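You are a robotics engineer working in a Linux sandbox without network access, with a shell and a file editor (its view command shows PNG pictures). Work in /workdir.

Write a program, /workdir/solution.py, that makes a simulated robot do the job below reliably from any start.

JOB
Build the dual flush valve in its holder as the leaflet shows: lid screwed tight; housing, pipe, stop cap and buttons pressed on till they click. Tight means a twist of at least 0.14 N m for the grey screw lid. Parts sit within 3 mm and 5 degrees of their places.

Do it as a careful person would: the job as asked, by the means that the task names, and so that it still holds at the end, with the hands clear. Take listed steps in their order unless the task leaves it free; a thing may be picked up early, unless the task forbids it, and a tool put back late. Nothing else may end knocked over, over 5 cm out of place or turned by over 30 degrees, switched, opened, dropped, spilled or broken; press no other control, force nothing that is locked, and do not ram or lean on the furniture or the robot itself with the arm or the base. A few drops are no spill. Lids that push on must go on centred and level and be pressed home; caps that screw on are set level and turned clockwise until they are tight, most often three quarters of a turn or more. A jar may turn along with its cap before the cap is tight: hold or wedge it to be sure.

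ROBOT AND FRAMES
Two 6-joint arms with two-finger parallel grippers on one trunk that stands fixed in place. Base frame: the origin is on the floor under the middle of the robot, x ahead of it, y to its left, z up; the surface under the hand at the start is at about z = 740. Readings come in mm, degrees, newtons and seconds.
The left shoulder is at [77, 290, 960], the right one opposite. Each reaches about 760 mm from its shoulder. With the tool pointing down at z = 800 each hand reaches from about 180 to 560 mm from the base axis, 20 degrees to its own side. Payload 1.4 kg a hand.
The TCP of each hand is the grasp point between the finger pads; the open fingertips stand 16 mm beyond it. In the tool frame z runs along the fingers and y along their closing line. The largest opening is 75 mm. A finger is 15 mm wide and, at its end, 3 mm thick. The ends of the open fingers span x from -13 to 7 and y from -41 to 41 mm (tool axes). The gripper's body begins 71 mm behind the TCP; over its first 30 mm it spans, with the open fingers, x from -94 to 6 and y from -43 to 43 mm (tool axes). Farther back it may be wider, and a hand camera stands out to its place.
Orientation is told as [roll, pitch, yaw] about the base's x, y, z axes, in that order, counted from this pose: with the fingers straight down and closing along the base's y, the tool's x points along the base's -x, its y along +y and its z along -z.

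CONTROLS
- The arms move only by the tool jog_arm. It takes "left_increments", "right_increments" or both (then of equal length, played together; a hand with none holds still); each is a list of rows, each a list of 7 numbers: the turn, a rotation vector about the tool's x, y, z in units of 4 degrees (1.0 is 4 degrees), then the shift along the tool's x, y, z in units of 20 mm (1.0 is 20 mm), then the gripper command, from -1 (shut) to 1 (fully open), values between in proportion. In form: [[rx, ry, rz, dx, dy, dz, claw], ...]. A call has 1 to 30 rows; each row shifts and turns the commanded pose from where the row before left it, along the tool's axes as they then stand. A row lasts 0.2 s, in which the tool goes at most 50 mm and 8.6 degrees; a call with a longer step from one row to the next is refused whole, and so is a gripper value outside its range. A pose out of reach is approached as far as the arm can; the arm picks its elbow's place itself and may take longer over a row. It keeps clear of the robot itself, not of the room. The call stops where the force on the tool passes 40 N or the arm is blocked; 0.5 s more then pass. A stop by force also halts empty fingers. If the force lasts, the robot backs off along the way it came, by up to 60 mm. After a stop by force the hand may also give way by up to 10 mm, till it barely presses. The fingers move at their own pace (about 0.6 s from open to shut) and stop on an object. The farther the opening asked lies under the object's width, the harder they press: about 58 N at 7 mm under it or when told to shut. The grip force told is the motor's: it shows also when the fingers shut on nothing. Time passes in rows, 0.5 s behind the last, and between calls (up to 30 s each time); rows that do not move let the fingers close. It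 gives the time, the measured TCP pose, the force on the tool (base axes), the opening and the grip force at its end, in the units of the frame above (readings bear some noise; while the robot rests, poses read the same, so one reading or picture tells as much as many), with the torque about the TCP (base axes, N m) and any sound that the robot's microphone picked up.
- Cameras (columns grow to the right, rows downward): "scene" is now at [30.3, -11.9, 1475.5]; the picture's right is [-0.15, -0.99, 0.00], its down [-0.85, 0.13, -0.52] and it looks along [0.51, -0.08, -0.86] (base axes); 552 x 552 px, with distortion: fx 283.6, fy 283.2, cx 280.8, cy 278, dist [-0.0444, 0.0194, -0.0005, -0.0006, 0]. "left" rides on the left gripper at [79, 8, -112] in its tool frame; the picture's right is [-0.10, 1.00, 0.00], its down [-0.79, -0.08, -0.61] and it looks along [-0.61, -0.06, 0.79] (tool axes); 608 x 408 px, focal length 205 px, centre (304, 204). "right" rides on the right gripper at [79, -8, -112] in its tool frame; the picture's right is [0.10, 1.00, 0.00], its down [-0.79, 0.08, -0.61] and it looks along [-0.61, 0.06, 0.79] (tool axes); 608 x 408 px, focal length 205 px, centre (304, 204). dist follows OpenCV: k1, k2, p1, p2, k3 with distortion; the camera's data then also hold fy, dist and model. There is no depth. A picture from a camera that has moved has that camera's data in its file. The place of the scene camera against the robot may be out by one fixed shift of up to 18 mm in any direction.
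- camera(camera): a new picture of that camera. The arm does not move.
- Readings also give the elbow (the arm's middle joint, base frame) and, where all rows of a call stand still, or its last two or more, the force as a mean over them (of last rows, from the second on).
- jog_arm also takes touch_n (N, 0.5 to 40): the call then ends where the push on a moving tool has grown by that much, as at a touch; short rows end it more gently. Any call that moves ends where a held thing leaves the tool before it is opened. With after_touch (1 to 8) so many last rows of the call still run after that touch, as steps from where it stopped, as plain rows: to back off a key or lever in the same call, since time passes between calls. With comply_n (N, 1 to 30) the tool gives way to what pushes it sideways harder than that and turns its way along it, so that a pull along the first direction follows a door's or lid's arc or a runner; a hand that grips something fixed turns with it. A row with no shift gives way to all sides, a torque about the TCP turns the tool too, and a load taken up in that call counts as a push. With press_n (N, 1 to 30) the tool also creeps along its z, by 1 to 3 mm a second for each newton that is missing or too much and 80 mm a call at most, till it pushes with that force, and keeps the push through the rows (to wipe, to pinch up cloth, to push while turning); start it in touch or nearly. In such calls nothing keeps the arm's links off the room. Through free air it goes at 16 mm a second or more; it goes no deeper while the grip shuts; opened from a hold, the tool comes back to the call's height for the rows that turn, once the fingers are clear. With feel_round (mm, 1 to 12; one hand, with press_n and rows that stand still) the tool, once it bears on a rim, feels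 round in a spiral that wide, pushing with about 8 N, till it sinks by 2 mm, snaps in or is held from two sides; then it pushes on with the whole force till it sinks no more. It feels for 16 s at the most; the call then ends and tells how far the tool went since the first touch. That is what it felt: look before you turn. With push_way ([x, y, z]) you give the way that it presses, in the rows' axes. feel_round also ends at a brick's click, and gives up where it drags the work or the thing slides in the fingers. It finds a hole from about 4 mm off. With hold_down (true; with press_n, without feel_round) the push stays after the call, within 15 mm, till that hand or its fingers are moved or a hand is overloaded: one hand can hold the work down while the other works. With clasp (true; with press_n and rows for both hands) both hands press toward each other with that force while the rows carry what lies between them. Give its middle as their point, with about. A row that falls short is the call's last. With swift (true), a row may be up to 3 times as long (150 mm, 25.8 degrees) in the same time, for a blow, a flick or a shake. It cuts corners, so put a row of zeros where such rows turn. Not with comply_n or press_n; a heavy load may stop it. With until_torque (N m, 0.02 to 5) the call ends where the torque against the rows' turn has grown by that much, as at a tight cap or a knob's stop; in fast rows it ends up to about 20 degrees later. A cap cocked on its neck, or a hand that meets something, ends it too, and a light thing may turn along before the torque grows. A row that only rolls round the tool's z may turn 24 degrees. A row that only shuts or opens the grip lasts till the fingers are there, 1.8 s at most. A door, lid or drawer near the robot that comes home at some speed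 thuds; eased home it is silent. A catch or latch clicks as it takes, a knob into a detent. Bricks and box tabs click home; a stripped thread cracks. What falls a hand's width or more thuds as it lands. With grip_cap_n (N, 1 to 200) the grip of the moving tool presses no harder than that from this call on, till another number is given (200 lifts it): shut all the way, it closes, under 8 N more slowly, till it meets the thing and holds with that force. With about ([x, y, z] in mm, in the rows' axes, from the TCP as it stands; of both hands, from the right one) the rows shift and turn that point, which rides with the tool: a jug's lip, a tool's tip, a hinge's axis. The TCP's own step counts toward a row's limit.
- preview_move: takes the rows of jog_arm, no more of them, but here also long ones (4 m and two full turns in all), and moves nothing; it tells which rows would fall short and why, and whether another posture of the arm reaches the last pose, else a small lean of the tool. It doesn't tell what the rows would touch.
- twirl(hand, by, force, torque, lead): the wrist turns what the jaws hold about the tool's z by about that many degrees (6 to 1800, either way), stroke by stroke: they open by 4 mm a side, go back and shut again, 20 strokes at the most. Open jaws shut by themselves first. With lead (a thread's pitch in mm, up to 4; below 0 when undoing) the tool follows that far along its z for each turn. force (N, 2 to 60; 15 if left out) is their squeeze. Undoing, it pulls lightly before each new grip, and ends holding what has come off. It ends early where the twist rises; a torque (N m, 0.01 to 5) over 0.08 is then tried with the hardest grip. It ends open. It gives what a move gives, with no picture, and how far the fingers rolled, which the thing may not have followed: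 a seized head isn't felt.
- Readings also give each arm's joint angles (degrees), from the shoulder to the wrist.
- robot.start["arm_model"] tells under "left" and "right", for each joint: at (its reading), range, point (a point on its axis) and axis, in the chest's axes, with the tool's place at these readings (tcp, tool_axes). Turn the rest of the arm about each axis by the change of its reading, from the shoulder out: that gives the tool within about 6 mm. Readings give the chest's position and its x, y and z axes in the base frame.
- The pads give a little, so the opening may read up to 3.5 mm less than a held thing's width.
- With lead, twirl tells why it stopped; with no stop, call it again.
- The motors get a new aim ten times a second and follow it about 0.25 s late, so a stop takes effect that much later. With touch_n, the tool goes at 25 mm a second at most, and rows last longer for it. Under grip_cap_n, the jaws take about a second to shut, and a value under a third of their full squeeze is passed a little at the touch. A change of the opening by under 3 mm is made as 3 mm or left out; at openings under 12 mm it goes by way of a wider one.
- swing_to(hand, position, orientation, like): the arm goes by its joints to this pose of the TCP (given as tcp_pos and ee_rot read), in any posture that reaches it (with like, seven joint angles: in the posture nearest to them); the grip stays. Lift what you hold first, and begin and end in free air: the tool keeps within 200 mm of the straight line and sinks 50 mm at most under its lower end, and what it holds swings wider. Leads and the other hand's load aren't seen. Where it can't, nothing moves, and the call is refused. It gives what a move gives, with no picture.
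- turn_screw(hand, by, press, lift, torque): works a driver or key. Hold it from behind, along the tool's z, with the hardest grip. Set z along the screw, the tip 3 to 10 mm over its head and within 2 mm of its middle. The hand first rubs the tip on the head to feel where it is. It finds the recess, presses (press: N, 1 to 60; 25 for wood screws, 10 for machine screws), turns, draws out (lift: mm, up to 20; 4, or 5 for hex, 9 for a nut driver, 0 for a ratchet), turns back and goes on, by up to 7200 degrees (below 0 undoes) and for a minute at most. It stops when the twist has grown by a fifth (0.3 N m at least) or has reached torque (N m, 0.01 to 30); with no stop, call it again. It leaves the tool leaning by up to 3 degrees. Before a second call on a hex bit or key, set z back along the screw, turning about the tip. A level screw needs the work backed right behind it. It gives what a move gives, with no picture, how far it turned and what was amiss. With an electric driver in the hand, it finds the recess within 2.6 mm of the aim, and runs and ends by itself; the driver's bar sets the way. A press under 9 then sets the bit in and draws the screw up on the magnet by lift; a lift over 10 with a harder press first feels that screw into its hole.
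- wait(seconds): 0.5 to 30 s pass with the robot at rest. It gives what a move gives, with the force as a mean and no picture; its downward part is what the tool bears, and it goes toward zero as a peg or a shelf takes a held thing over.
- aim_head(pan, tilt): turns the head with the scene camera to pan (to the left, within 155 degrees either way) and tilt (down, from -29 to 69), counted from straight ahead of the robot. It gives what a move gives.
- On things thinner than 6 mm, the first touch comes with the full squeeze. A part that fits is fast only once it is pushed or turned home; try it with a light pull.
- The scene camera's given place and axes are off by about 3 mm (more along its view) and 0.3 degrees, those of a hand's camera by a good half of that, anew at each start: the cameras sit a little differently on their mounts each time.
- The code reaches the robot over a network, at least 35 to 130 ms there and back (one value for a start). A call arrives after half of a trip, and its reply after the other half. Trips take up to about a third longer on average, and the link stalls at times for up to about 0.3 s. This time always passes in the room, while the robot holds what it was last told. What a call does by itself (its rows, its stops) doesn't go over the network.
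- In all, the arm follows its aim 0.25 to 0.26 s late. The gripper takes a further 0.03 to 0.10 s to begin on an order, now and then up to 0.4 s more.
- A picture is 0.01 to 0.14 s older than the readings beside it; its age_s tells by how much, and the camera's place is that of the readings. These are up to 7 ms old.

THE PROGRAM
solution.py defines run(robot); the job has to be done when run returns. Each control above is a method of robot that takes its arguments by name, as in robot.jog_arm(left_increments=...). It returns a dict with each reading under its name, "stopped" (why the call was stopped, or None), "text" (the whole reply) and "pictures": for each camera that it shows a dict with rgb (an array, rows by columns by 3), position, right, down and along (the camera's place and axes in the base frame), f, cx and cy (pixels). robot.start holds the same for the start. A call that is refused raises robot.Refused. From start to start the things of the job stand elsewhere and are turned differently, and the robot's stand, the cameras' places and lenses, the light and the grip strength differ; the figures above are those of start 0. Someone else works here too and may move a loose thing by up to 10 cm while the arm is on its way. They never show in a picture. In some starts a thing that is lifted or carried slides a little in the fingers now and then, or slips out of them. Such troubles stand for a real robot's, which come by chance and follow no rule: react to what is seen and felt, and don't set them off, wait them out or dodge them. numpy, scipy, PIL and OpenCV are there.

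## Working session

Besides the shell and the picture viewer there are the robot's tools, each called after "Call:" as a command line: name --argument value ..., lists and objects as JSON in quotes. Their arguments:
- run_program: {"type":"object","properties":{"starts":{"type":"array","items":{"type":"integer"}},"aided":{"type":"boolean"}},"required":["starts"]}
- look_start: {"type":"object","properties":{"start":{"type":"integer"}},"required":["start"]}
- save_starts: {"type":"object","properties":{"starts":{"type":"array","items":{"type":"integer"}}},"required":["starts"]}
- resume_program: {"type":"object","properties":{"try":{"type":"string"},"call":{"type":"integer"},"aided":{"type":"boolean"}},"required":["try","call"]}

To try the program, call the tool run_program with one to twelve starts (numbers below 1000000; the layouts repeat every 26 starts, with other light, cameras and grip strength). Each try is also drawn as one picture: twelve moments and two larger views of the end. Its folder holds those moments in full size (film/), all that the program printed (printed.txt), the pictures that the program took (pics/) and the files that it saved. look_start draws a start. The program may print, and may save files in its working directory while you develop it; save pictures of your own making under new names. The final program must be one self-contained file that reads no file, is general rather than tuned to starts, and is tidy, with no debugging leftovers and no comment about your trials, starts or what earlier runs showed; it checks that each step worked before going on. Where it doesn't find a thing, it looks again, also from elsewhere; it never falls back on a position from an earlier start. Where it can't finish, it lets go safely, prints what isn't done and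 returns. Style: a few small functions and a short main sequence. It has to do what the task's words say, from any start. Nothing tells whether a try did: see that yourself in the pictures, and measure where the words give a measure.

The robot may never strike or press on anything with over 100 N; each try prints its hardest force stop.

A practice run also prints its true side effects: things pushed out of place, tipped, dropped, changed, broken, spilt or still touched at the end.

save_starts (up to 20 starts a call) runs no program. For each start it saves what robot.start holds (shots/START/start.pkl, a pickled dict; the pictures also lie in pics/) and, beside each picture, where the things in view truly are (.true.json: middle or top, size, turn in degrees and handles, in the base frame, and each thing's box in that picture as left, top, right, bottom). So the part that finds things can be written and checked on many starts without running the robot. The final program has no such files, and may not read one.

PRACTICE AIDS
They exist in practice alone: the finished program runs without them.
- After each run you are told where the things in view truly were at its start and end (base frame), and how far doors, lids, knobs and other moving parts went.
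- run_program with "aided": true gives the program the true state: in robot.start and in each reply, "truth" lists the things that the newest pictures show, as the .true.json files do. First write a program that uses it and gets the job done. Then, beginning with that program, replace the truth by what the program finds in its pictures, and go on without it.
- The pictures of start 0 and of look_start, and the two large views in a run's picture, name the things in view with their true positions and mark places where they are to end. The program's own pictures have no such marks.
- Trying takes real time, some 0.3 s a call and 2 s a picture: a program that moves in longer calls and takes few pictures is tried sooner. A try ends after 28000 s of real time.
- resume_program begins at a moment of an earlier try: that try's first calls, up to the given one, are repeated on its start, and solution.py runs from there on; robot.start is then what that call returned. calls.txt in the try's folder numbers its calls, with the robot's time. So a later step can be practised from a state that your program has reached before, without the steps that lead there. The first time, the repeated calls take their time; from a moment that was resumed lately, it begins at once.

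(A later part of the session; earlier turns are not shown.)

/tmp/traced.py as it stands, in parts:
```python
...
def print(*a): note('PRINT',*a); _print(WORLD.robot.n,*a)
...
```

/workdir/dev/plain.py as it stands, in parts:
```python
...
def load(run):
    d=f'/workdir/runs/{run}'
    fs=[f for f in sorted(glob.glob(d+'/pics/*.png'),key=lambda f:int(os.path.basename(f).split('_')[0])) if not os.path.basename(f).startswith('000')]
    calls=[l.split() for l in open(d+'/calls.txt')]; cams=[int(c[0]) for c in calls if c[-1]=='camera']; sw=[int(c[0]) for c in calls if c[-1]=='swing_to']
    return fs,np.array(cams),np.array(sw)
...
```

View /workdir/v/a.png

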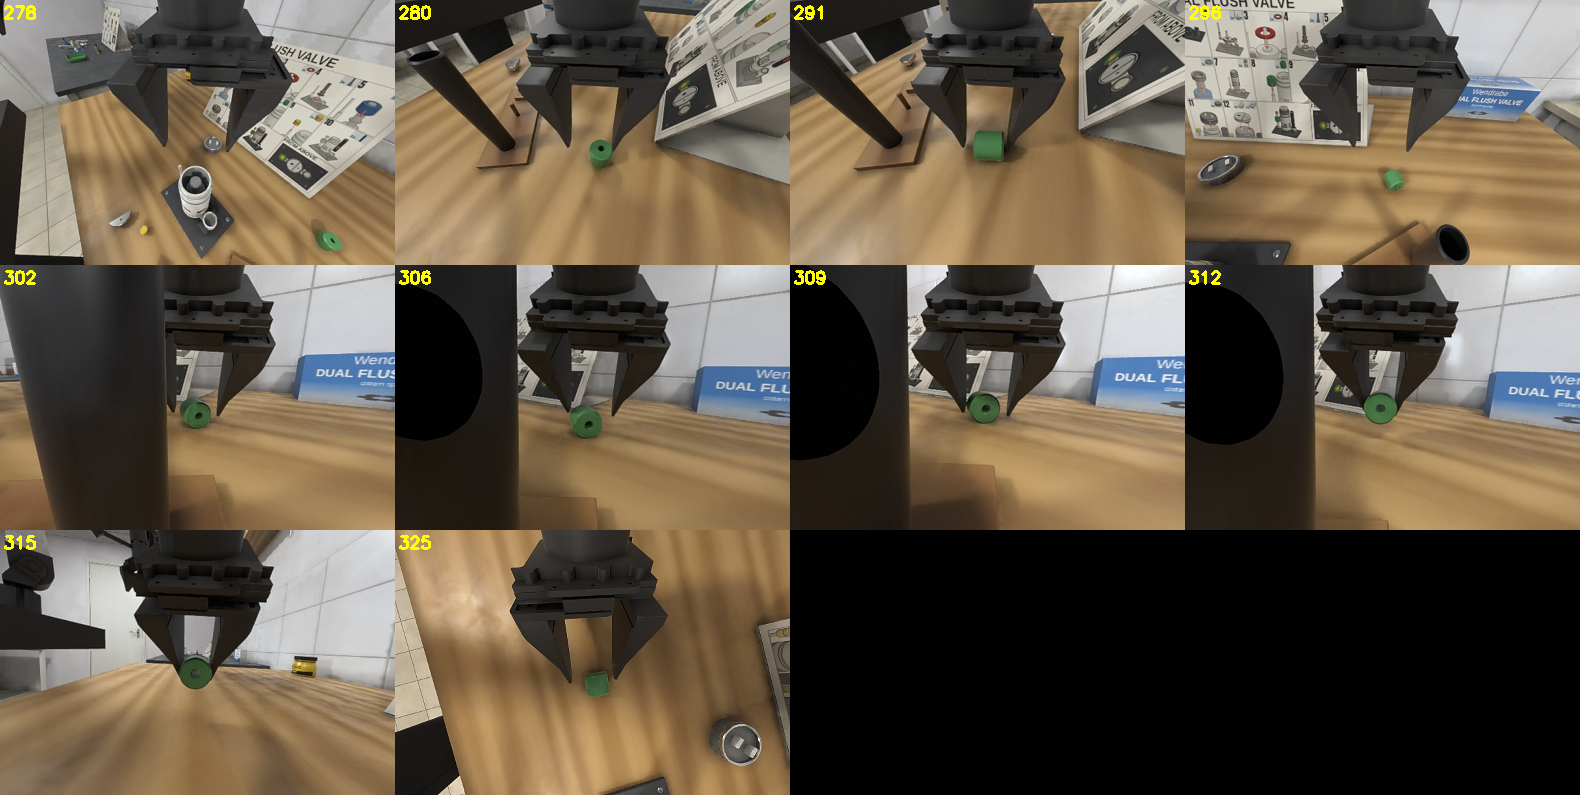

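```bash
cd /workdir && cat dev/trace.py dev/go.py build.py; ls runs/044_start100; head -60 runs/044_start100/trace.txt | cut -c1-220; cat src/c_kinematics.py
```

```text
import pickle, time, base64, zlib, sys
np.set_printoptions(suppress=True,precision=1,linewidth=200)
NAMES=dict(zip(['valve seat','red seal washer','grey lift tube','blue float','steel ring weight','white valve housing','green float','yellow stop cap','black overflow pipe','grey screw lid','small flush button','large flush button'],STEPS))
PARTS=[HOLDER]+STEPS
TRACE=[]; LOOKS=[]; STATES={}; WORLD=None; TRUTH={}
class Counted:
    def __init__(s,robot): s.r=robot; s.start=robot.start; s.Refused=robot.Refused; s.n=0; s.pics=0
    def __getattr__(s,name):
        def call(**kw):
            s.n+=1; r=getattr(s.r,name)(**kw); s.last=r
            for t in r.get('truth',[]):
                if t['name'] in NAMES: TRUTH[NAMES[t['name']]]=t
            if name!='camera' and said(r['text']) and said(r['text'])!=['taken']: note('   said',said(r['text']))
            return r
        return call
def said(text): return [l for l in text.split('\n') if l and not l.startswith(('left_','right_','chest','head','time','right joints','left joints','stops so far'))]
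def note(*a): TRACE.append(f'{WORLD.robot.n if WORLD else 0} p{len(LOOKS)} '+' '.join(f'{x:.2f}' if isinstance(x,float) else str(x) for x in a))
_look=World.look
def look(w,arm,seek=(),doubts=None):
    who=sys._getframe(1); body=who.f_locals.get('body') or getattr(who.f_locals.get('self'),'body',None); before=body.T if body and body.known else None
    sc=_look(w,arm,seek,doubts); sc2={b.part:s for b,s in sc.items()}
    ok,jpg=cv2.imencode('.jpg',w.robot.last['pictures'][arm.name]['rgb'][...,::-1],[1,97,cv2.IMWRITE_JPEG_SAMPLING_FACTOR,cv2.IMWRITE_JPEG_SAMPLING_FACTOR_444])
    shot={k:v for k,v in w.robot.last['pictures'][arm.name].items() if k!='rgb'}
    LOOKS.append(dict(jpg=jpg,shot=shot,arm=arm.name,state=state(w,False),scores={p.name:s for p,s in sc2.items()},body=body and body.part.name,truth={p.name:t for p,t in TRUTH.items()},seek=[b.part.name for b in seek]))
    if body and body.known:
        t=TRUTH.get(body.part); b=w.bodies[body.part.base] if body.part.base else body
        ends=np.array([[0,0,0],[0,0,body.shape.high[2]]]) if body.part.symmetry==0 else body.shape.cloud[:30]; jump=0 if before is None else length(apply(body.T,ends)-apply(before,ends)).max()
        note('   look',body.part.name,sc.get(body),'base',sc.get(b),'gap',round(arm.gap),*(('JUMP',jump) if jump>3 else ()),*(('off',offset(w,body)) if body.part.base and b.known and length(offset(w,body)[:2])<15 else ()),*(('err',body.centre-t['centre'],'true',t['centre'],t['tilt'],t['yaw']) if t else ()))
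    return sc
World.look=look
ARM=('q','gap','aim','command','seen_at','opening','way','sag','errors')
def state(w,full=True):
    return dict(cov=w.kalman.cov.copy() if full else None,bare=w.bare.astype(np.float16) if full else None,peg=w.peg_board if full else None,n=w.robot.n,
        arms=[({k:np.copy(getattr(a,k)) if isinstance(getattr(a,k),np.ndarray) else getattr(a,k) for k in ARM},a.foot.local,a.mount.local) for a in w.arms],
        bodies=[(b.local,b.arm and b.arm.name,b.mounted,b.score) for b in w.bodies.values()],seen=[b.lost_at for b in w.bodies.values()])
def restore(w,s):
    if s['cov'] is not None: w.kalman.cov,w.bare,w.peg_board=s['cov'].copy(),s['bare'].astype(np.float32),s['peg']
    for a,(d,f,m) in zip(w.arms,s['arms']):
        a.__dict__.update(d); a.foot.local=f; a.mount.local=m; a.load=None
    for b,(l,a,m,sc) in zip(w.bodies.values(),s['bodies']):
        b.local,b.mounted,b.score=l,m,sc; b.arm=a and w.arms[a=='right']
        if a: b.arm.load=b
    for b,x in zip(w.bodies.values(),s.get('seen',())): b.lost_at=x if x is None or np.ndim(x)==2 else at(*x)
def keep(w,key): STATES[key]=state(w); note('== state',key)
def begin(robot):
    global WORLD
    r=Counted(robot)
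    if 'STATE' in globals():
        s=pickle.loads(zlib.decompress(base64.b64decode(STATE))); r.start={**robot.start,'pictures':s['shots']}
        for h in s['shots'].values(): h['rgb']=np.full((408,608,3),100,np.uint8)
        World.align_camera=lambda *a:None
        WORLD=World(r); restore(WORLD,s); r.n=s['n']
    else: WORLD=World(r)
    return WORLD
def finish():
    shots={h:{k:v for k,v in WORLD.robot.start['pictures'][h].items() if k!='rgb'} for h in('left','right')}
    for s in STATES.values(): s['shots']=shots
    open('trace.txt','w').write('\n'.join(TRACE)+'\n'); pickle.dump((LOOKS,STATES),open('trace.pkl','wb'))
def _off(arm):
    b=arm.load
    if b and WORLD and b.known and b.part.base and WORLD.bodies[b.part.base].known:
        o=offset(WORLD,b)
        if length(o[:2])<15: return o
def traced(owner,name,fmt=None):
    f=owner[name] if isinstance(owner,dict) else getattr(owner,name,None)
    if f is None: return
    def g(*a,**k):
        inner=sys._getframe(1).f_code.co_name=='settle'; n=WORLD.robot.n if WORLD else 0
        try: r=f(*a,**k)
        except Trouble as e:
            if not getattr(e,'told',0): note('  TROUBLE in',name,e); e.told=1
            raise
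        if WORLD and not inner:
            if fmt: note(name,*fmt(r,*a))
            else:
                o=_off(next(x for x in a if isinstance(x,Arm)))
                if o is not None: note(' ',name,o,*([f'x{WORLD.robot.n-n}'] if name=='settle' else [next(x for x in a if isinstance(x,Arm)).load.clicked] if name=='press' else []))
        return r
    if isinstance(owner,dict): owner[name]=g
    else: setattr(owner,name,g)
for _n in ('land','slide','settle','dip'): traced(Arm,_n)
for _n in ('press','wiggle'): traced(globals(),_n)
traced(globals(),'stroke',lambda r,arm,path,limit,*a:(' '.join(f'{100*x:.0f}' for x in r),f'/{100*limit:.0f}',*((TRUTH[LID]['yaw'],TRUTH[LID]['centre']) if LID in TRUTH else ())))
traced(globals(),'plan_stroke',lambda r,*a:(r[0].name,r[2],angle_between(r[1][:3,2],-UP)))
traced(globals(),'plan',lambda r,w,b,*a:(b.part.name,r[0].arm.name,'tilt',round(angle_between(r[0].T[:3,2],-UP)),apply(r[0].T,PAD),r[1] is not None and r[1][:2,3]))
_fing=Arm.fingers
def _f(arm,opening,*a):
    _fing(arm,opening,*a)
    if WORLD and (opening==43 or opening==0 and sys._getframe(1).f_code.co_name=='grip'): note('  shut',opening,'->',round(arm.gap,1))
Arm.fingers=_f
_run,_World,_do,_find,_survey,_print=run,World,do_step,find_holder,survey,print
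def print(*a): note('PRINT',*a); _print(WORLD.robot.n,*a)
def do_step(w,body):
    if 'STATE' in globals() and body.mounted: return
    keep(w,body.part.name); return _do(w,body)
def find_holder(w):
    if 'STATE' not in globals(): _find(w)
def survey(w,*a):
    if a or 'STATE' not in globals(): _survey(w,*a)
    if not a: note([(b.part.name[:9],round(float(b.score),2),*([np.round(b.centre-TRUTH[b.part]['centre']).tolist()] if b.known and b.part in TRUTH else [])) for b in w.bodies.values()])
def run(robot):
    global World
    w=begin(robot); t=time.time(); World=lambda r:w
    try: _run(robot)
    finally: finish(); _print(round(time.time()-t),'s',len(LOOKS),'pics',round(time.process_time()),'cpu')
"""python build.py [dev files] [run:key]  ->  solution.py (+ valve.py for imports)"""
import glob,sys,pickle,zlib,base64
def source(): return '\n\n'.join(open(f).read() for f in sorted(glob.glob('/workdir/src/*.py')))
if __name__=='__main__':
    s=source(); open('/workdir/valve.py','w').write(s+'\n\n'+open('/workdir/dev/trace.py').read())
    for f in sys.argv[1:]:
        if ':' in f:
            r,k=f.split(':'); r=sorted(glob.glob(f'/workdir/runs/{r}*'),key=len)[0]; S=pickle.load(open(r+'/trace.pkl','rb'))[1]; st=[v for n,v in S.items() if k in n][-1]
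            s+='\nSTATE='+repr(base64.b64encode(zlib.compress(pickle.dumps(st))))+'\n'; print(r,'call',st['n'])
        else: s+='\n\n'+open(f).read()
    open('/workdir/solution.py','w').write(s)
calls.txt
film
film.png
pics
printed.txt
solution.py
trace.pkl
trace.txt
20 p10 [('holder', 0.91), ('valve sea', 0.82, [-14.0, 10.0, -1.0]), ('seal wash', 0.99, [-7.0, 8.0, 0.0]), ('lift tube', 0.88, [-8.0, 4.0, -1.0]), ('blue floa', 1.0, [-11.0, 9.0, -1.0]), ('ring weig', 0.86, [-3.0, 6.0, 0
20 p10 == state valve seat
20 p10 plan valve seat left tilt 38 [-0.   0.  54.7] False
22 p11    look valve seat 0.87 base 0.88 gap 24 err [-13.6   9.7  -0.7] true [580.0, 63.0, 798.0] 0 -132.00
26 p12    look valve seat 0.86 base 0.89 gap 24 err [-13.8   9.6  -0.8] true [580.0, 63.0, 798.0] 0 -132.00
29 p13    look valve seat 0.86 base 0.91 gap 24 err [-13.9   9.8  -0.7] true [580.0, 63.0, 798.0] 0 -132.00
30 p13   shut 0 -> 7.00
32 p14    look valve seat 0.83 base 0.84 gap 7 JUMP 3.28 err [-13.8  10.5  -0.8] true [576.0, 64.0, 822.0] 1 -132.00
34 p15    look valve seat 0.85 base 0.85 gap 7 off [-4.  -0.4 30.7] err [-11.2   7.3  -0.4] true [495.0, -104.0, 837.0] 1 -90.00
36 p15   settle [-1.2  1.1 22.2] x2
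37 p16    look valve seat 0.86 base 0.83 gap 7 off [ 0.3  2.9 22.2] err [-11.2   7.1   0.2] true [499.0, -100.0, 828.0] 1 -89.00
46 p16   settle [ 0.  -2.  19.4] x9
47 p17    look valve seat 0.85 base 0.83 gap 7 off [ 0.4 -1.9 19.3] err [-10.6   7.7   0.3] true [498.0, -105.0, 825.0] 0 -90.00
55 p17   settle [ 0.2 -0.4 19.2] x8
56 p18    look valve seat 0.85 base 0.83 gap 7 off [ 0.7 -0.  19.2] err [-10.4   7.5   0.1] true [498.0, -103.0, 825.0] 0 -90.00
65 p18   settle [ 0.1  0.7 18.1] x9
66 p19    look valve seat 0.86 base 0.83 gap 7 off [-0.1  0.5 18.1] err [-11.3   8.    0.1] true [498.0, -103.0, 824.0] 0 -90.00
67 p19   dip [-0.8  0.9 11.9]
68 p19   slide [-0.8  0.7  5.6]
69 p20    look valve seat 0.88 base 0.85 gap 7 off [-1.   0.5  5.3] err [-10.7   7.6   0.3] true [497.0, -103.0, 811.0] 1 -90.00
70 p20   slide [-1.1 -0.2  0.6]
72 p20   press [-0.6 -0.1  0.3] False
75 p21    look valve seat 0.87 base 0.87 gap 17 off [ 0.1 -0.4 -0.2] err [-10.1   8.5  -0.2] true [497.0, -104.0, 806.0] 0 -90.00
77 p22    look valve seat 0.89 base 0.87 gap 17 off [ 0.1 -0.4 -0.3] err [-10.1   8.5  -0.3] true [497.0, -104.0, 806.0] 0 -90.00
77 p22 == state seal washer
77 p22 plan seal washer right tilt 7 [0.  0.  3.8] False
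81 p23    look seal washer 0.98 base 0.86 gap 59 err [-6.7  8.2 -0.1] true [523.0, -228.0, 758.0] 0 -78.00
84 p24    look seal washer 0.94 base 0.90 gap 59 err [-6.7  8.4 -0.1] true [523.0, -228.0, 758.0] 0 -78.00
88 p25    look seal washer 0.91 base 0.87 gap 59 err [-6.9  8.4 -0.1] true [523.0, -228.0, 758.0] 0 -78.00
89 p25   shut 0 -> 41.80
91 p26    look seal washer None base 0.85 gap 42 err [-7.4  8.2 -0.6] true [521.0, -228.0, 793.0] 0 -78.00
93 p27    look seal washer None base 0.85 gap 42 off [-1.9  0.1 71. ] err [-9.9  8.5 -0.5] true [495.0, -101.0, 851.0] 0 -137.00
94 p27   settle [-0.3 -0.8 52.5] x1
95 p28    look seal washer None base 0.87 gap 42 off [ 0.1 -1.5 52.4] err [-9.9  7.8 -0.1] true [497.0, -102.0, 832.0] 0 -138.00
96 p28   slide [ 2.4  0.6 22.6]
98 p28   settle [ 1.2 -0.  12.1] x2
99 p29    look seal washer None base 0.90 gap 43 off [ 0.8  0.  11.4] err [-10.3   7.5  -0. ] true [498.0, -100.0, 791.0] 1 -137.00
102 p29   settle [2.5 2.3 4.2] x3
109 p29   shut 43 -> 43.70
112 p30    look seal washer 0.88 base 0.89 gap 60 off [-0.3 -0.2 -0.2] err [-10.2   8.4  -0.7] true [497.0, -101.0, 780.0] 0 -134.00
114 p31    look seal washer 0.93 base 0.85 gap 60 off [-0.4  0.  -0.2] err [-10.2   8.5  -0.7] true [497.0, -101.0, 780.0] 0 -134.00
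114 p31 == state lift tube
114 p31 plan lift tube right tilt 15 [ 0.   0.  52.5] False
117 p32    look lift tube 0.80 base 0.85 gap 36 err [-7.6  6.  -0.7] true [342.0, -187.0, 788.0] 0 83.00
120 p33    look lift tube 0.84 base 0.86 gap 36 err [-7.8  6.  -0.7] true [342.0, -187.0, 788.0] 0 83.00
122 p34    look lift tube 0.87 base 0.80 gap 36 err [-7.8  6.  -0.7] true [342.0, -187.0, 788.0] 0 83.00
123 p34   shut 0 -> 19.00
125 p35    look lift tube 0.80 base 0.84 gap 19 err [-7.8  5.4 -0.6] true [339.0, -188.0, 825.0] 0 83.00
127 p36    look lift tube 0.73 base 0.85 gap 19 off [-0.7 -3.6 66.8] err [-9.2  8.  -0.5] true [496.0, -104.0, 896.0] 1 23.00
130 p36   settle [-0.4 -0.8 51.1] x3
131 p37    look lift tube 0.71 base 0.85 gap 19 off [-0.5 -1.2 51. ] err [-9.7  8.6 -1.2] true [496.0, -102.0, 881.0] 0 23.00
133 p37   settle [ 0.8  0.2 46.7] x2
134 p38    look lift tube 0.71 base 0.85 gap 19 off [ 0.8  0.3 46.6] err [-9.4  8.1 -0.7] true [497.0, -100.0, 876.0] 0 24.00
135 p38   dip [-0.3 -0.  38.4]
136 p38   slide [ 1.1  0.4 33.6]
137 p39    look lift tube 0.71 base 0.86 gap 19 off [ 0.7  0.5 33.2] err [-9.3  8.4 -1.1] true [497.0, -100.0, 863.0] 0 23.00
138 p39   slide [0.  1.4 0.6]
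140 p39   press [0.2 2.1 0.5] False
143 p40    look lift tube 0.78 base 0.85 gap 29 off [0.7 1.1 0.9] err [-10.    8.   -0.3] true [497.0, -100.0, 830.0] 0 23.00
145 p41    look lift tube 0.80 base 0.84 gap 29 off [1.1 1.3 0.9] err [-9.8  8.1 -0.4] true [497.0, -100.0, 830.0] 0 23.00
# ---------------------------------------------------------------- arm and gripper

JOINT_AXES = np.eye(3)[[2, 1, 1, 1, 0, 2]]
LINKS = [np.eye(4), at(x=20), at(z=264) @ pitched(-90), at(245, 0, 60) @ pitched(-90), at(z=-74), np.eye(4)]
WRIST_TO_TOOL = at(-44, 0, -166.3) @ pitched(180)
LOWEST = np.array([-125, -86, 19, -87, -87, -117])
HIGHEST = np.array([125, 116, 160, 87, 87, 117])
STIFFNESS = np.array([80, 80, 80, 10, 10, 10]) * 1000 * RAD  # N mm for each degree
WIDEST = 75.0

# The gripper in slices along the tool's z: its least x, its greatest x and half its width or a finger's thickness.
SLICES, BACKS, FRONTS, THICKNESS = np.array([
    (-240, -80, -10, 34), (-180, -79, -11, 34), (-130, -77, -12, 34), (-86, -76, -12, 34), (-85, -92, 2, 46),
    (-72, -95, 7, 24), (-50, -96, 7, 23), (-42, -70, 7, 18), (-30, -51, 7, 13), (-10, -30, 6.5, 6.5), (0, -20, 6, 4.5),
    (16, -6, 4.5, 2.5)]).T
TRUNK = Shape(box(-100, 166, -442, 442, 700, 859), *[Round(70, 700, 1080, x=60, y=y) for y in (-300, 300)])
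CAMERA_BODY = np.array([86.0, 0.0, -121.0])
PAD = np.array([-2.0, 0.0, 10.0])  # the middle of the finger pads
FINGERTIP = np.array([(4.5, 0, 16), (-6, 0, 16), (-20, 0, 0)])


class FingerOutline:
    """The outline of the two fingers as their camera sees it: up the pad's far edge and down the finger's back."""

    CORNERS = np.array([(-44.3, 2.2, -28.2), (-19.3, 0.1, -3.2), (-5.3, -0.1, 12.8), (10.1, -0.6, 12.8),
                        (6.7, 5.4, -3.2), (7.2, 6.7, -13.2), (7.7, 14.4, -33.2), (7.7, 21.2, -49.2)])
    cloud = np.zeros((0, 3))

    def __init__(self, gap):
        finger = self.CORNERS + [0, gap / 2, 0]
        sides = [*zip(finger, finger[1:]), *zip(finger[1:] * [1, -1, 1], finger * [1, -1, 1])]
        self.rows = np.vstack([stack(*(a + (b - a) * spaced(length(b - a))).T, *(b - a)) for a, b in sides])

    def outline(self, eye):
        points, along = self.rows[:, :3], self.rows[:, 3:]
        return points, unit(np.cross(along, eye - points)), np.ones(len(points), bool)


def lifted(T, height):
    """A tool's pose drawn back upwards, but square to the fingers' closing line."""
    closing = T[..., :3, 1]
    return pose(shift=np.asarray(height)[..., None] * unit(UP - closing * closing[..., 2:])) @ T


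def joint_frames(q):
    """Poses of the six joints and of the tool, from the foot of the arm."""
    frames, T = [], np.eye(4)
    for i, link in enumerate(LINKS):
        T = T @ link @ pose(q[..., i, None] * JOINT_AXES[i])
        frames.append(T)
    return frames + [T @ WRIST_TO_TOOL]


def forward(q):
    return joint_frames(q)[-1]


def jacobian(q):
    """Twist of the tool, in its own axes, for a degree of each joint."""
    *frames, tool = joint_frames(q)
    return np.column_stack([adjoint(inv(T) @ tool)[:, :3] @ axis for T, axis in zip(frames, JOINT_AXES)])


def inverse(T):
    """Joint angles for tool poses. Beyond reach, the elbow's angle goes on falling by a degree for each mm."""
    wrist = T @ inv(WRIST_TO_TOOL)
    azimuth = heading(wrist[..., :3, 3])
    W = at(yaw=-azimuth) @ wrist
    pitch = np.arctan2(W[..., 0, 2], W[..., 2, 2])
    lean, roll = -np.arcsin(W[..., 1, 2].clip(-1, 1)), np.arctan2(W[..., 1, 0], W[..., 1, 1])
    r, z = W[..., 0, 3] - 20 + 74 * np.sin(pitch), W[..., 2, 3] + 74 * np.cos(pitch)
    span, upper, lower = np.hypot(r, z), 264, np.hypot(245, 60)
    bend = np.arccos(((span ** 2 - upper ** 2 - lower ** 2) / (2 * upper * lower)).clip(-1, 1))
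    shoulder = np.arctan2(r, z) - np.arctan2(lower * np.sin(bend), upper + lower * np.cos(bend))
    elbow = bend + np.arctan2(60, 245) - RAD * np.maximum(span - upper - lower, 0)
    return stack(azimuth, *np.degrees([shoulder, elbow, pitch + np.pi - shoulder - elbow, lean, roll]))


def leeway(q):
    """Degrees to the nearest joint limit; those of a nearly straight elbow count for less."""
    return np.minimum((q - LOWEST) / [1, 1, 3, 1, 1, 1], HIGHEST - q).min(-1)


def gripper_distance(p, gap):
    """Distance from the gripper, roughly, of points in the tool's frame."""
    x, y, z = p[..., 0], np.abs(p[..., 1]), p[..., 2]
    outer = np.interp(z, SLICES, THICKNESS + gap / 2 * (SLICES > -80))
    across = np.maximum(y - outer, np.minimum(gap / 2 - y, z + 57))
    along = np.maximum(x - np.interp(z, SLICES, FRONTS), 0.7 * (np.interp(z, SLICES, BACKS) - x))
    return np.maximum(np.maximum(across, along), np.maximum(z - 16, -240 - z))


def hand_distance(p, gap, side):
    """The same for the gripper together with its camera and the camera's stalk."""
    p = p - [0, 8 * side, 0]
    stalk = np.maximum(np.hypot(p[..., 1], p[..., 2] + 116) - 8, np.abs(p[..., 0] - 35) - 50)
    return np.minimum(gripper_distance(p + [0, 8 * side, 0], gap), np.minimum(stalk, length(p - CAMERA_BODY) - 19))


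def hand_corners(gap):
    """The hand's outermost points."""
    y = THICKNESS + gap / 2 * (SLICES > -80)
    corners = [stack(x, side * y, SLICES) for x in (BACKS, (BACKS + FRONTS) / 2, FRONTS) for side in (-1, 1)]
    return np.vstack(corners + [CAMERA_BODY + [(x, y, z) for x, z in ((2.5, 16.5), (17, -2.5)) for y in (-20, 20)]])
```

```bash
cd /workdir && cat > dev/sagstat.py <<'E'
import sys,glob,pickle,numpy as np
np.set_printoptions(suppress=True,precision=1,linewidth=200)
alls=[]
for d in sorted(sum([glob.glob(f'runs/{r}_*') for r in sys.argv[1:]],[])):
    try: L,S=pickle.load(open(d+'/trace.pkl','rb'))
    except Exception as e: print(d,e); continue
    last=0; shown=0
    for i,l in enumerate(L):
        a=l['state']['arms'][l['arm']=='right'][0]; n=l['state']['n']
        alls.append(a['sag'])
        if np.abs(a['sag']).max()>2.2 and shown<4:
            shown+=1; print(d[5:],'p',i+1,'call',n,'dn',n-last,l['body'],l['arm'],'sag',a['sag'],'q',a['q'])
        last=n
alls=np.array(alls); print(len(alls)); 
for p in (0.1,1,10,50,90,99,99.9): print(p,np.percentile(alls,p,axis=0).round(2))
E
python dev/sagstat.py 039 042 044 2>&1 | tail -60
```

```text
039_start109 p 110 call 404 dn 12 None right sag [-0.2  2.   0.5 -2.2 -0.3  0.6] q [13.4 45.5 49.8 80.3  0.9 -4.4]
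039_start109 p 111 call 406 dn 2 overflow pipe right sag [-0.2  2.   0.5 -2.2 -0.3  0.6] q [14.9 62.  57.6 38.8  7.4 13.2]
039_start109 p 112 call 411 dn 5 None right sag [-0.2  2.   0.5 -2.2 -0.3  0.6] q [12.6 45.6 49.  80.1  0.8 -4.4]
039_start109 p 113 call 416 dn 5 None right sag [-0.2  2.   0.5 -2.2 -0.3  0.6] q [14.4 40.2 58.  71.3  0.6 -4.5]
042_start117 p 159 call 709 dn 10 large button left sag [-0.6  3.   1.5  1.7  3.  -0.7] q [-28.5  47.4  61.   42.1 -43.  -55.3]
042_start121 p 45 call 134 dn 4 lift tube left sag [ 0.3  0.4 -2.7  2.1  0.4 -1. ] q [ -30.5   63.9   50.5   64.5   -8.2 -109.3]
042_start121 p 46 call 140 dn 6 lift tube left sag [ 0.4  0.8 -3.   2.5  0.6 -1.2] q [ -30.5   65.3   51.9   61.6   -7.7 -109.2]
042_start121 p 47 call 143 dn 3 lift tube left sag [ 0.4  0.8 -3.   2.5  0.6 -1.2] q [ -30.3   63.2   48.4   68.    -8.1 -109.4]
042_start121 p 48 call 145 dn 2 lift tube left sag [ 0.4  0.8 -3.   2.5  0.6 -1.2] q [-55.5  33.1 102.3  38.7  -5.9 -54.3]
044_start138 p 122 call 412 dn 9 screw lid left sag [-0.1 -0.6 -1.5 -3.  -0.3  0.2] q [-50.3  57.7  47.2  21.9   3.9   0.4]
044_start139 p 81 call 295 dn 10 housing left sag [-0.8  2.2  1.4  1.7  1.2 -0.2] q [-37.6  44.1  79.   21.8 -38.  -39.3]
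044_start139 p 82 call 305 dn 10 housing left sag [-0.7  2.5  1.6  2.1  1.5  0.1] q [-37.7  44.   79.1  21.8 -38.  -39.5]
044_start139 p 83 call 308 dn 3 housing left sag [-0.7  2.5  1.6  2.1  1.5  0.1] q [-37.5  44.1  79.4  21.2 -38.1 -38.7]
044_start139 p 84 call 311 dn 3 housing left sag [-0.7  2.5  1.6  2.1  1.5  0.1] q [-37.9  43.9  80.6  19.6 -36.8 -38.5]
044_start141 p 86 call 299 dn 10 green float right sag [ 0.1  0.8 -3.   3.  -0.2  0.3] q [41.3 70.3 17.2 83.7  1.7 47.4]
044_start141 p 87 call 302 dn 3 green float right sag [ 0.1  0.8 -3.   3.  -0.2  0.3] q [41.3 65.2 21.7 83.8  1.7 48. ]
044_start141 p 88 call 305 dn 3 green float right sag [ 0.1  0.8 -3.   3.  -0.2  0.3] q [41.5 65.8 22.6 83.7  1.5 48.5]
044_start141 p 89 call 315 dn 10 green float right sag [ 0.1  1.4 -3.   3.   0.2 -0. ] q [41.5 68.8 19.5 83.4  1.  48.2]
5994
0.1 [-0.8 -1.1 -3.  -2.2 -1.1 -0.7]
1 [-0.3 -0.8 -1.  -1.  -0.7 -0.3]
10 [-0.1 -0.6 -0.5 -0.5 -0.3 -0.1]
50 [ 0.  -0.2 -0.1 -0.1  0.   0. ]
90 [0.1 0.  0.3 0.1 0.3 0.1]
99 [0.2 0.4 0.6 0.8 0.6 0.3]
99.9 [0.3 2.5 1.3 3.  1.2 0.7]
```

```bash
cd /workdir && awk '$1>=283 && $1<=325' runs/044_start141/trace.txt | cut -c1-200; echo; awk '$1>=120 && $1<=146' runs/042_start121/trace.txt | cut -c1-200; echo; awk '$1>=392 && $1<=416' runs/044_start138/trace.txt | cut -c1-200; echo;  awk '$1>=275 && $1<=312' runs/044_start139/trace.txt | cut -c1-200; echo;  awk '$1>=690 && $1<=712' runs/042_start117/trace.txt | cut -c1-200
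```

```text
288 p84   settle [ 1.  -0.4 60.6] x9
289 p85    look green float 0.85 base 0.94 gap 28 JUMP 4.30 off [ 0.6  0.8 56.5] err [-7.5 -3.6 -2.7] true [447.0, -3.0, 878.0] 1 -61.00
299 p86    look green float 0.87 base 0.42 gap 28 err [-5.9 -2.3 -2.7] true [466.0, 13.0, 854.0] 4 -61.00
302 p87    look green float 0.88 base 0.36 gap 28 err [-6.3 -2.7 -2.8] true [462.0, 10.0, 879.0] 5 -61.00
305 p88    look green float 0.92 base 0.38 gap 28 JUMP 4.54 err [-6.9 -2.2 -3.7] true [459.0, 9.0, 867.0] 4 -60.00
315 p89    look green float 0.89 base 0.40 gap 28 err [-6.2 -2.3 -3.9] true [463.0, 11.0, 855.0] 4 -61.00
325 p90    look green float 0.90 base 0.42 gap 28 err [-6.  -2.1 -2.8] true [462.0, 10.0, 853.0] 4 -61.00

121 p41   shut 43 -> 43.60
124 p42    look seal washer 0.82 base 0.73 gap 60 off [ 0.8 -0.3 -0.6] err [ 2.2 -6.2 -0.8] true [423.0, -69.0, 780.0] 0 -163.00
126 p43    look seal washer 0.79 base 0.79 gap 60 off [ 0.6 -0.4 -0.6] err [ 2.1 -6.3 -0.8] true [423.0, -69.0, 780.0] 0 -163.00
126 p43 == state lift tube
126 p43 plan lift tube left tilt 90 [ 0.  0. 54.] [281.7 -44.9]
130 p44    look lift tube 0.83 base None gap 36 err [ 2.9 -7.8 -0.3] true [516.0, 56.0, 755.0] 96 -46.00
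134 p45    look lift tube 0.79 base None gap 36 err [ 3.  -8.  -0.3] true [516.0, 56.0, 755.0] 96 -46.00
140 p46    look lift tube 0.77 base None gap 36 err [ 2.9 -8.  -0.3] true [516.0, 56.0, 755.0] 96 -46.00
141 p46   shut 0 -> 19.00
143 p47    look lift tube 0.82 base None gap 19 err [ 2.4 -8.1 -0. ] true [514.0, 58.0, 788.0] 97 -46.00
145 p48    look lift tube 0.83 base 0.81 gap 19 JUMP 5.43 err [ 2.5 -6.9  0.3] true [294.0, 6.0, 793.0] 95 -16.00

392 p119   settle [-0.2 -0.5 15.6] x2
393 p120    look screw lid 0.75 base 0.61 gap 57 off [ 2.1  1.3 15.5] err [-5.  -2.3 -0.4] true [500.0, -200.0, 901.0] 0 -90.00
402 p120   settle [-0.4  1.1 11.1] x9
403 p121    look screw lid 0.73 base 0.61 gap 57 JUMP 4.80 off [-1.4  1.7  6.6] err [-5.4 -2.  -3.2] true [497.0, -200.0, 895.0] 0 -91.00
411 p121   settle [ 0.3  0.1 12.5] x8
412 p122    look screw lid 0.71 base 0.50 gap 57 JUMP 4.53 off [ 0.9 -0.8 16.8] err [-5.3 -2.5  0.9] true [499.0, -202.0, 901.0] 1 -91.00

275 p79    look housing 0.51 base 0.82 gap 56 off [ 2.5 -1.4 10.5] err [-5.4 15.2 -1.9] true [449.0, -104.0, 840.0] 3 90.00
284 p79   settle [ 1.2 -1.3 10.3] x9
285 p80    look housing 0.52 base 0.85 gap 56 off [ 2.8 -0.5 10.7] err [-5.2 15.4 -1.8] true [449.0, -103.0, 840.0] 4 90.00
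294 p80   settle [ 1.  -1.1 10.5] x9
295 p81    look housing 0.51 base 0.86 gap 56 off [ 1.5 -1.1 10.7] err [-5.3 14.7 -1.8] true [448.0, -103.0, 840.0] 4 90.00
304 p81   settle [ 0.7 -0.7 10.4] x9
305 p82    look housing 0.52 base 0.87 gap 56 off [ 0.6 -1.1 10.7] err [-5.3 14.6 -1.8] true [447.0, -103.0, 840.0] 4 90.00
306 p82   dip [ 0.1 -1.4  9.9]
307 p82   slide [ 1.  -0.7  9.5]
308 p83    look housing 0.51 base 0.86 gap 56 off [ 0.8 -1.2 10.2] err [-5.5 14.8 -2.3] true [448.0, -103.0, 840.0] 4 90.00
309 p83   wiggle [4.1 3.1 6.1]
310 p83   slide [4.3 0.4 6.6]
311 p84    look housing 0.51 base 0.87 gap 56 off [3.8 0.6 6.4] err [-5.7 15.1 -2.1] true [450.0, -102.0, 836.0] 2 91.00
312 p84   slide [-4.9  5.   8.4]

698 p157   settle [ 0.3 -1.5 14. ] x9
699 p158    look large button 0.52 base 0.63 gap 47 off [ 1.8 -0.4 14.3] err [ 7.3 -3.4  9.9] true [499.0, -38.0, 905.0] 8 -89.00
708 p158   settle [ 1.1 -0.9 12.9] x9
709 p159    look large button 0.82 base 0.64 gap 47 JUMP 6.21 off [ 1.8 -0.9  9.4] err [ 7.2 -2.7  3.9] true [499.0, -38.0, 905.0] 7 -89.00
```

```bash
cd /workdir && awk '$1>=255 && $1<=400' runs/044_start141/trace.txt | cut -c1-170; python - <<'E'
import pickle,numpy as np
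np.set_printoptions(suppress=True,precision=1,linewidth=200)
L,S=pickle.load(open('runs/044_start141/trace.pkl','rb'))
for i in range(78,96):
    l=L[i]; a=l['state']['arms'][l['arm']=='right'][0]; print(i+1,l['state']['n'],l['arm'],'q',a['q'],'aim-q',a['aim']-a['q'],'sag',a['sag'])
E
```

```text
257 p78    look green float 0.96 base None gap 46 err [-11.1  -4.1  -0.2] true [359.0, -443.0, 754.0] 0 -151.00
260 p79    look green float 0.93 base None gap 46 err [-11.1  -3.9  -0.2] true [359.0, -443.0, 754.0] 0 -151.00
263 p80    look green float 0.92 base None gap 46 err [-11.1  -4.   -0.2] true [359.0, -443.0, 754.0] 0 -151.00
264 p80   shut 0 -> 28.60
266 p81    look green float 0.91 base None gap 29 err [-11.   -4.2  -0.8] true [359.0, -442.0, 790.0] 0 -151.00
268 p82    look green float 0.83 base 0.91 gap 28 JUMP 3.23 off [-6.2  4.8 74.5] err [-7.1 -4.1 -1.6] true [440.0, 2.0, 895.0] 1 -60.00
270 p82   settle [ 0.5 -1.2 65.4] x2
271 p83    look green float 0.83 base 0.92 gap 28 off [ 1.  -1.9 65.4] err [-8.  -4.7 -2.7] true [448.0, -4.0, 887.0] 1 -61.00
278 p83   settle [ 0.7  0.3 62. ] x7
279 p84    look green float 0.87 base 0.94 gap 28 off [ 1.   0.6 62.4] err [-8.1 -4.2 -1.8] true [448.0, -2.0, 883.0] 1 -61.00
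288 p84   settle [ 1.  -0.4 60.6] x9
289 p85    look green float 0.85 base 0.94 gap 28 JUMP 4.30 off [ 0.6  0.8 56.5] err [-7.5 -3.6 -2.7] true [447.0, -3.0, 878.0] 1 -61.00
299 p86    look green float 0.87 base 0.42 gap 28 err [-5.9 -2.3 -2.7] true [466.0, 13.0, 854.0] 4 -61.00
302 p87    look green float 0.88 base 0.36 gap 28 err [-6.3 -2.7 -2.8] true [462.0, 10.0, 879.0] 5 -61.00
305 p88    look green float 0.92 base 0.38 gap 28 JUMP 4.54 err [-6.9 -2.2 -3.7] true [459.0, 9.0, 867.0] 4 -60.00
315 p89    look green float 0.89 base 0.40 gap 28 err [-6.2 -2.3 -3.9] true [463.0, 11.0, 855.0] 4 -61.00
325 p90    look green float 0.90 base 0.42 gap 28 err [-6.  -2.1 -2.8] true [462.0, 10.0, 853.0] 4 -61.00
335 p91    look green float 0.96 base 0.36 gap 28 err [-7.1 -2.4 -4.3] true [461.0, 10.0, 843.0] 3 -61.00
338 p92    look green float 0.90 base None gap 28 err [-10.2  -6.4 -13. ] true [468.0, 15.0, 854.0] 5 -61.00
339 p92   wiggle [ 4.5  4.1 10.4]
341 p93    look green float 0.92 base 0.31 gap 28 err [-5.8 -2.3 -4.8] true [469.0, 17.0, 865.0] 7 -61.00
343 p94    look green float 0.92 base 0.27 gap 28 err [-5.9 -1.8 -4. ] true [468.0, 15.0, 878.0] 7 -61.00
353 p95    look green float 0.89 base 0.41 gap 28 err [-6.3 -2.5 -3.7] true [464.0, 13.0, 852.0] 4 -61.00
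363 p96    look green float 0.95 base 0.64 gap 28 err [-8.1 -3.3 -5. ] true [458.0, 6.0, 856.0] 3 -61.00
373 p97    look green float 0.88 base 0.43 gap 28 err [-6.5 -1.7 -4.1] true [466.0, 14.0, 850.0] 5 -61.00
376 p98    look green float 0.95 base 0.54 gap 28 err [-7.1 -2.5 -4.7] true [459.0, 7.0, 847.0] 3 -61.00
377 p98   wiggle [-0.2  7.  12.5]
379 p99    look green float 0.88 base 0.30 gap 28 err [-6.  -2.1 -4.3] true [467.0, 18.0, 860.0] 6 -60.00
389 p100    look green float 0.86 base 0.42 gap 28 err [-6.8 -2.  -3.4] true [466.0, 12.0, 858.0] 5 -61.00
399 p101    look green float 0.89 base 0.48 gap 28 err [-7.5 -2.5 -3.8] true [462.0, 9.0, 856.0] 4 -61.00
79 260 right q [-25.1  26.7 117.9  25.4   3.7  25.1] aim-q [ 0.3  0.9  0.9 -0.8 -0.5 -0.5] sag [ 0.  -0.3  0.2 -0.3  0.1 -0.1]
80 263 right q [-25.2  29.2 119.4  21.6   3.6  25.3] aim-q [ 0.3  1.   0.5 -0.5 -0.6 -0.6] sag [-0.  -0.3 -0.1  0.  -0.   0. ]
81 266 right q [-25.   24.  116.8  29.5   3.4  24.8] aim-q [ 0.2 -1.7 -0.4  0.3 -0.6 -0.3] sag [-0.  -0.3 -0.1  0.  -0.   0. ]
82 268 right q [40.8 58.6 31.6 83.4  6.  48.9] aim-q [-0.4  0.3 -0.6  0.5  0.2  0.6] sag [-0.  -0.3 -0.1  0.  -0.   0. ]
83 271 right q [40.  58.8 33.4 81.6  4.8 48.6] aim-q [-0.4  0.8  0.1  0.1  0.6 -0.5] sag [-0.2 -0.2  0.2 -0.1  0.1 -0. ]
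84 279 right q [40.4 59.  33.9 80.9  4.4 48.5] aim-q [-0.3  1.4 -0.9  0.4  0.6 -0.4] sag [-0.1  0.  -0.4 -0.1  0.1  0.1]
85 289 right q [40.5 59.9 32.6 81.8  4.  48.5] aim-q [-0.3  1.3 -0.8  0.5  0.6 -0.5] sag [ 0.   0.1 -0.3  0.1 -0.   0.1]
86 299 right q [41.3 70.3 17.2 83.7  1.7 47.4] aim-q [-0.2  2.  -2.2  3.8  0.4 -0.2] sag [ 0.1  0.8 -3.   3.  -0.2  0.3]
87 302 right q [41.3 65.2 21.7 83.8  1.7 48. ] aim-q [-0.1 -0.7  0.   3.7  0.2  0.5] sag [ 0.1  0.8 -3.   3.  -0.2  0.3]
88 305 right q [41.5 65.8 22.6 83.7  1.5 48.5] aim-q [-0.2 -1.1 -1.3  3.8 -0.7  0.4] sag [ 0.1  0.8 -3.   3.  -0.2  0.3]
89 315 right q [41.5 68.8 19.5 83.4  1.  48.2] aim-q [-0.2  2.8 -4.5  4.1 -0.4 -0.6] sag [ 0.1  1.4 -3.   3.   0.2 -0. ]
90 325 right q [41.5 68.8 19.2 83.4  1.  47.4] aim-q [-0.2  3.  -4.2  4.1 -0.4 -0.3] sag [ 0.1  1.6 -3.   3.   0.2  0.2]
91 335 right q [41.7 70.4 19.2 83.5  1.  47.3] aim-q [-0.2  2.6 -4.2  4.  -0.5 -0.5] sag [ 0.1  1.6 -3.   3.   0.   0.1]
92 338 right q [41.5 73.  13.4 86.3  0.9 47.6] aim-q [-0.1 -2.7  1.6  1.2 -0.5  0.5] sag [ 0.1  1.6 -3.   3.   0.   0.1]
93 341 right q [41.6 69.2 16.4 83.9  0.9 47.5] aim-q [-0.2  1.  -1.4  3.6 -0.4  0.4] sag [ 0.1  1.6 -3.   3.   0.   0.1]
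94 343 right q [41.5 68.6 14.2 85.9  0.8 47.5] aim-q [-0.3 -1.4  0.8  1.6 -0.2  0.5] sag [ 0.1  1.6 -3.   3.   0.   0.1]
95 353 right q [41.4 69.7 18.3 83.5  1.3 47.4] aim-q [-0.2  2.4 -3.3  4.  -0.5 -0.5] sag [ 0.1  1.2 -3.   3.   0.1  0. ]
96 363 right q [41.5 67.2 23.1 83.3  1.1 47.5] aim-q [-0.   4.5 -8.1  4.2 -0.5 -0.6] sag [ 0.3  2.8 -3.   3.   0.1 -0.1]
```

```bash
cd /workdir && cmp solution.py /tmp/solution_045.py && diff -r src /tmp/src_045 && echo same; for d in runs/034_* runs/039_* runs/042_* runs/044_*; do awk -v d=${d#runs/} '/plan (small|large) button/{if(l)print l, tr; l=d" "$4" "$6" tilt "$8" "$NF; tr=""} /TROUBLE/{if(l)tr=tr" | "$6" "$7" "$8" "$9" "$10" "$11" "$12" "$13} END{if(l)print l,tr}' $d/trace.txt; done | awk '$5>=30 || /\|/' | cut -c1-170; awk '$1>=399 && $1<=520' runs/044_start141/trace.txt | grep -E "TROUBLE|PRINT|plan|state" | cut -c1-150
```

```text
same
034_start73 large left tilt 38 ] 
034_start75 large left tilt 45 ] 
034_start76 large left tilt 42 ] 
034_start82 small left tilt 38 False 
034_start94 large left tilt 48 ] 
039_start101 large left tilt 45 ] 
039_start102 large left tilt 42 ] 
039_start104 small left tilt 30 False 
039_start108 small left tilt 38 False 
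039_start110 large left tilt 38 ] 
042_start113 large left tilt 38 False 
042_start114 small left tilt 30 False 
042_start114 large left tilt 38 False 
042_start115 small left tilt 30 ] 
042_start115 large left tilt 30 False 
042_start117 large left tilt 42 False 
042_start118 large right tilt 51 ] 
042_start118 large right tilt 54 False 
042_start120 large left tilt 48 ] 
044_start102 large left tilt 42 ] 
044_start136 large left tilt 38 ] 
044_start139 large left tilt 30 False 
044_start140 small left tilt 30 False 
044_start140 small right tilt 30 False 
044_start140 small left tilt 51 False 
044_start141 small left tilt 30 ] 
044_start141 large left tilt 30 False 
044_start74 small right tilt 15 False  | no arm can bring the small button to | no arm can bring the small button to
044_start74 small right tilt 48 ]  | no arm can bring the small button to | no arm can bring the small button to
044_start74 small right tilt 48 ]  | no arm can bring the small button to
044_start74 small left tilt 45 False 
435 p106   TROUBLE in land stopped in row 8 (right hand): the held thing left the tool; the commanded pose is now the measured one
435 p106 PRINT Trying again: stopped in row 8 (right hand): the held thing left the tool; the commanded pose is now the measured one.
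444 p107 plan green float left tilt 120 [ 0.  0. 17.] [299.  67.]
463 p112 plan green float left tilt 52 [ 0.   0.  19.8] False
494 p122 == state stop cap
494 p122 plan stop cap right tilt 7 [0.  0.  9.8] False
```

```bash
cd /workdir && cat dev/ed.py; sed -n 1,122p src/d_filter.py | sed -n 60,122p; sed -n 1,75p src/a_geometry.py; cat dev/st.sh; cat dev/dropjob.py
```

```text
def sub(f,a,b):
    f='/workdir/src/'+[x for x in __import__('os').listdir('/workdir/src') if x.startswith(f)][0]
    s=open(f).read(); assert s.count(a)==1,(f,a,s.count(a)); open(f,'w').write(s.replace(a,b))
def swap(f,start,end,new):
    """replace from `start` up to (not including) `end` (None: end of file)"""
    f='/workdir/src/'+[x for x in __import__('os').listdir('/workdir/src') if x.startswith(f)][0]
    s=open(f).read(); assert s.count(start)==1,(f,start,s.count(start)); i=s.index(start); j=len(s) if end is None else s.index(end,i+1)
    open(f,'w').write(s[:i]+new+s[j:])
        if self.local is not None:
            self.local = nudged(self.local, step)

    def own(self):
        return Frame(self.local, np.eye(len(self.kalman.cov))[self.slots])


class Body(Link):
    """What is believed about a part: where it is, and which arm holds it."""

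    def __init__(self, kalman, part):
        super().__init__(kalman, None, np.zeros(6))
        self.part, self.shape = part, part.shape
        self.arm, self.mounted, self.clicked, self.score = None, False, False, 0.0
        self.lost_at, self.last_rest, self.attempt, self.bad_views = None, None, 0, []
        self.roughness = np.diag(np.square([8 / self.shape.reach] * 3 + [0.15] * 3))  # of any fit to a picture

    @property
    def known(self):
        return self.local is not None

    @property
    def T(self):
        return self.arm.tool @ self.local if self.arm else self.local

    @property
    def centre(self):
        return apply(self.T, self.shape.middle)

    def frame(self):
        return self.arm.frame() @ self.own() if self.arm else self.own()

    def noise(self, T, sigmas):
        """Covariance of the twist at T, for errors about the part's middle or, if it is held, about the pads."""
        A = adjoint(inv(self.arm.pads if self.arm else at(*apply(T, self.shape.middle))) @ T)
        return A @ np.diag(np.square(sigmas)) @ A.T

    def put(self, T, sigmas):
        self.local, self.arm = T, None
        self.kalman.redefine(self.slots, 0, self.noise(T, sigmas))

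    def loosen(self, sigmas):
        self.kalman.cov[self.slots, self.slots] += self.noise(self.T, sigmas)

    def loosen_roll(self):
        """The housing rolls at a touch, and only its windows show it."""
        self.kalman.cov[self.slots, self.slots][2, 2] += 100 * (self.part is HOUSING)

    def move(self, T, sigmas):
        """The part is found to be at T, this far from where it was believed to be."""
        frame = self.own() @ Frame(inv(self.T) @ T, 0)
        self.local = frame.T
        self.kalman.redefine(self.slots, frame.J, self.noise(T, sigmas))

    def hand_to(self, arm):
        """From now on the part moves with this arm, or with none."""
        frame = arm.frame().inverse() @ self.frame() if arm else self.frame()
        self.local, self.arm = frame.T, arm
        self.kalman.redefine(self.slots, frame.J, 0)

    def forget(self):
        self.lost_at = self.T
        self.local, self.arm, self.mounted, self.score = None, None, False, 0.0
"""Builds the dual flush valve in its holder, step by step as on the leaflet.

Units are mm, degrees and newtons; a pose is a 4x4 matrix. Models of the parts are fitted to the edges in the
hand cameras' pictures, and one Kalman filter keeps the parts' poses together with the arms' calibration.
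"""
from contextlib import suppress
from dataclasses import dataclass
from functools import cached_property, lru_cache

import cv2
import numpy as np
from scipy.linalg import block_diag
from scipy.spatial import cKDTree
from scipy.spatial.transform import Rotation

TABLE = 740.0
UP = np.array([0.0, 0.0, 1.0])
RAD = np.pi / 180


class Trouble(Exception):
    """A step did not work as it should."""


# ---------------------------------------------------------------- poses

def length(v):
    return np.linalg.norm(v, axis=-1)


def unit(v):
    return v / np.maximum(length(v)[..., None], 1e-9)


def stack(*columns):
    return np.stack(np.broadcast_arrays(*columns), -1).astype(float)


def skew(v):
    return np.cross(np.eye(3), np.asarray(v, float)[..., None, :])


def pose(turn=(0, 0, 0), shift=(0, 0, 0)):
    """Pose, or array of poses, from a rotation vector and a shift."""
    turn = np.radians(turn)
    angle, K = length(turn)[..., None, None], skew(unit(turn))
    T = np.zeros(np.broadcast_shapes(turn.shape, np.shape(shift))[:-1] + (4, 4))
    T[..., :3, :3] = np.eye(3) + np.sin(angle) * K + (1 - np.cos(angle)) * K @ K
    T[..., :3, 3], T[..., 3, 3] = shift, 1
    return T


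def at(x=0.0, y=0.0, z=0.0, yaw=0.0):
    return pose(stack(0, 0, yaw), stack(x, y, z))


def pitched(angle):
    return pose(stack(0, angle, 0))


def turned(T, yaw, point):
    """T turned about the upright line through the point."""
    return at(*point, yaw) @ at(*-point) @ T


def inv(T):
    return np.linalg.inv(T)


def apply(T, points):
    shift = T[..., :3, 3] if points.ndim == 1 else T[..., None, :3, 3]
    return points @ T[..., :3, :3].swapaxes(-1, -2) + shift


def twist(T):
#!/bin/bash
# dev/st.sh RUN : dips and wiggles per part
for d in /workdir/runs/$1_start*; do echo -n "-- ${d##*start}:"; grep -E " (dip|wiggle|press) |== state" $d/trace.txt | sed -e 's/^[0-9]* p[0-9]* *//; s/  */ /g; s/\[ /[/; s/ \]/]/; s/== state \(valve \|seal \|lift \|stop \|overflow \|screw \)\?\([a-z]*\).*/| \2/; s/dip \[[^ ]* [^ ]* /d[/; s/wiggle \[[^ ]* [^ ]* /w[/; s/press .* True/P/; s/press .* False/p/; s/\. / /g; s/\.\]/]/; s/\[//; s/\]//' | tr '\n' ' ' | cut -c1-${2:-600}; echo; done
_carry=carry; FALL=None
def carry(w,body,T):
    global FALL
    if FALL is None:
        r=np.random.default_rng(int(abs(w.robot.start['left_tcp_pos'][1]*1000+w.robot.start['right_tcp_pos'][0]*10)))
        FALL=[SEAT]*(r.random()<.55)+[p for p in (WASHER,TUBE,BLUE,RING,HOUSING,GREEN,PIPE) if r.random()<.33]; note('FALL',[p.name for p in FALL])
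    if body.part in FALL:
        FALL.remove(body.part); a=body.arm; goal=a.joints_for(T@inv(body.local))
        if body.part is SEAT:
            ways=[a.joints_for(at(z=25)@at(*body.centre)@pose(45*unit(np.array(v,float)))@at(*-body.centre)@a.tool) for v in ((1,0,0),(-1,0,0),(0,1,0),(0,-1,0),(1,1,0),(1,-1,0),(-1,1,0),(-1,-1,0))]
            room=Room(w); goal=max(ways,key=lambda q:min(leeway(q),room.clearance(a,q[None])[0])); a.follow(joint_line(a.q,goal,20))
        let_fall(w,body,goal); raise Trouble('dropped')
    return _carry(w,body,T)
```

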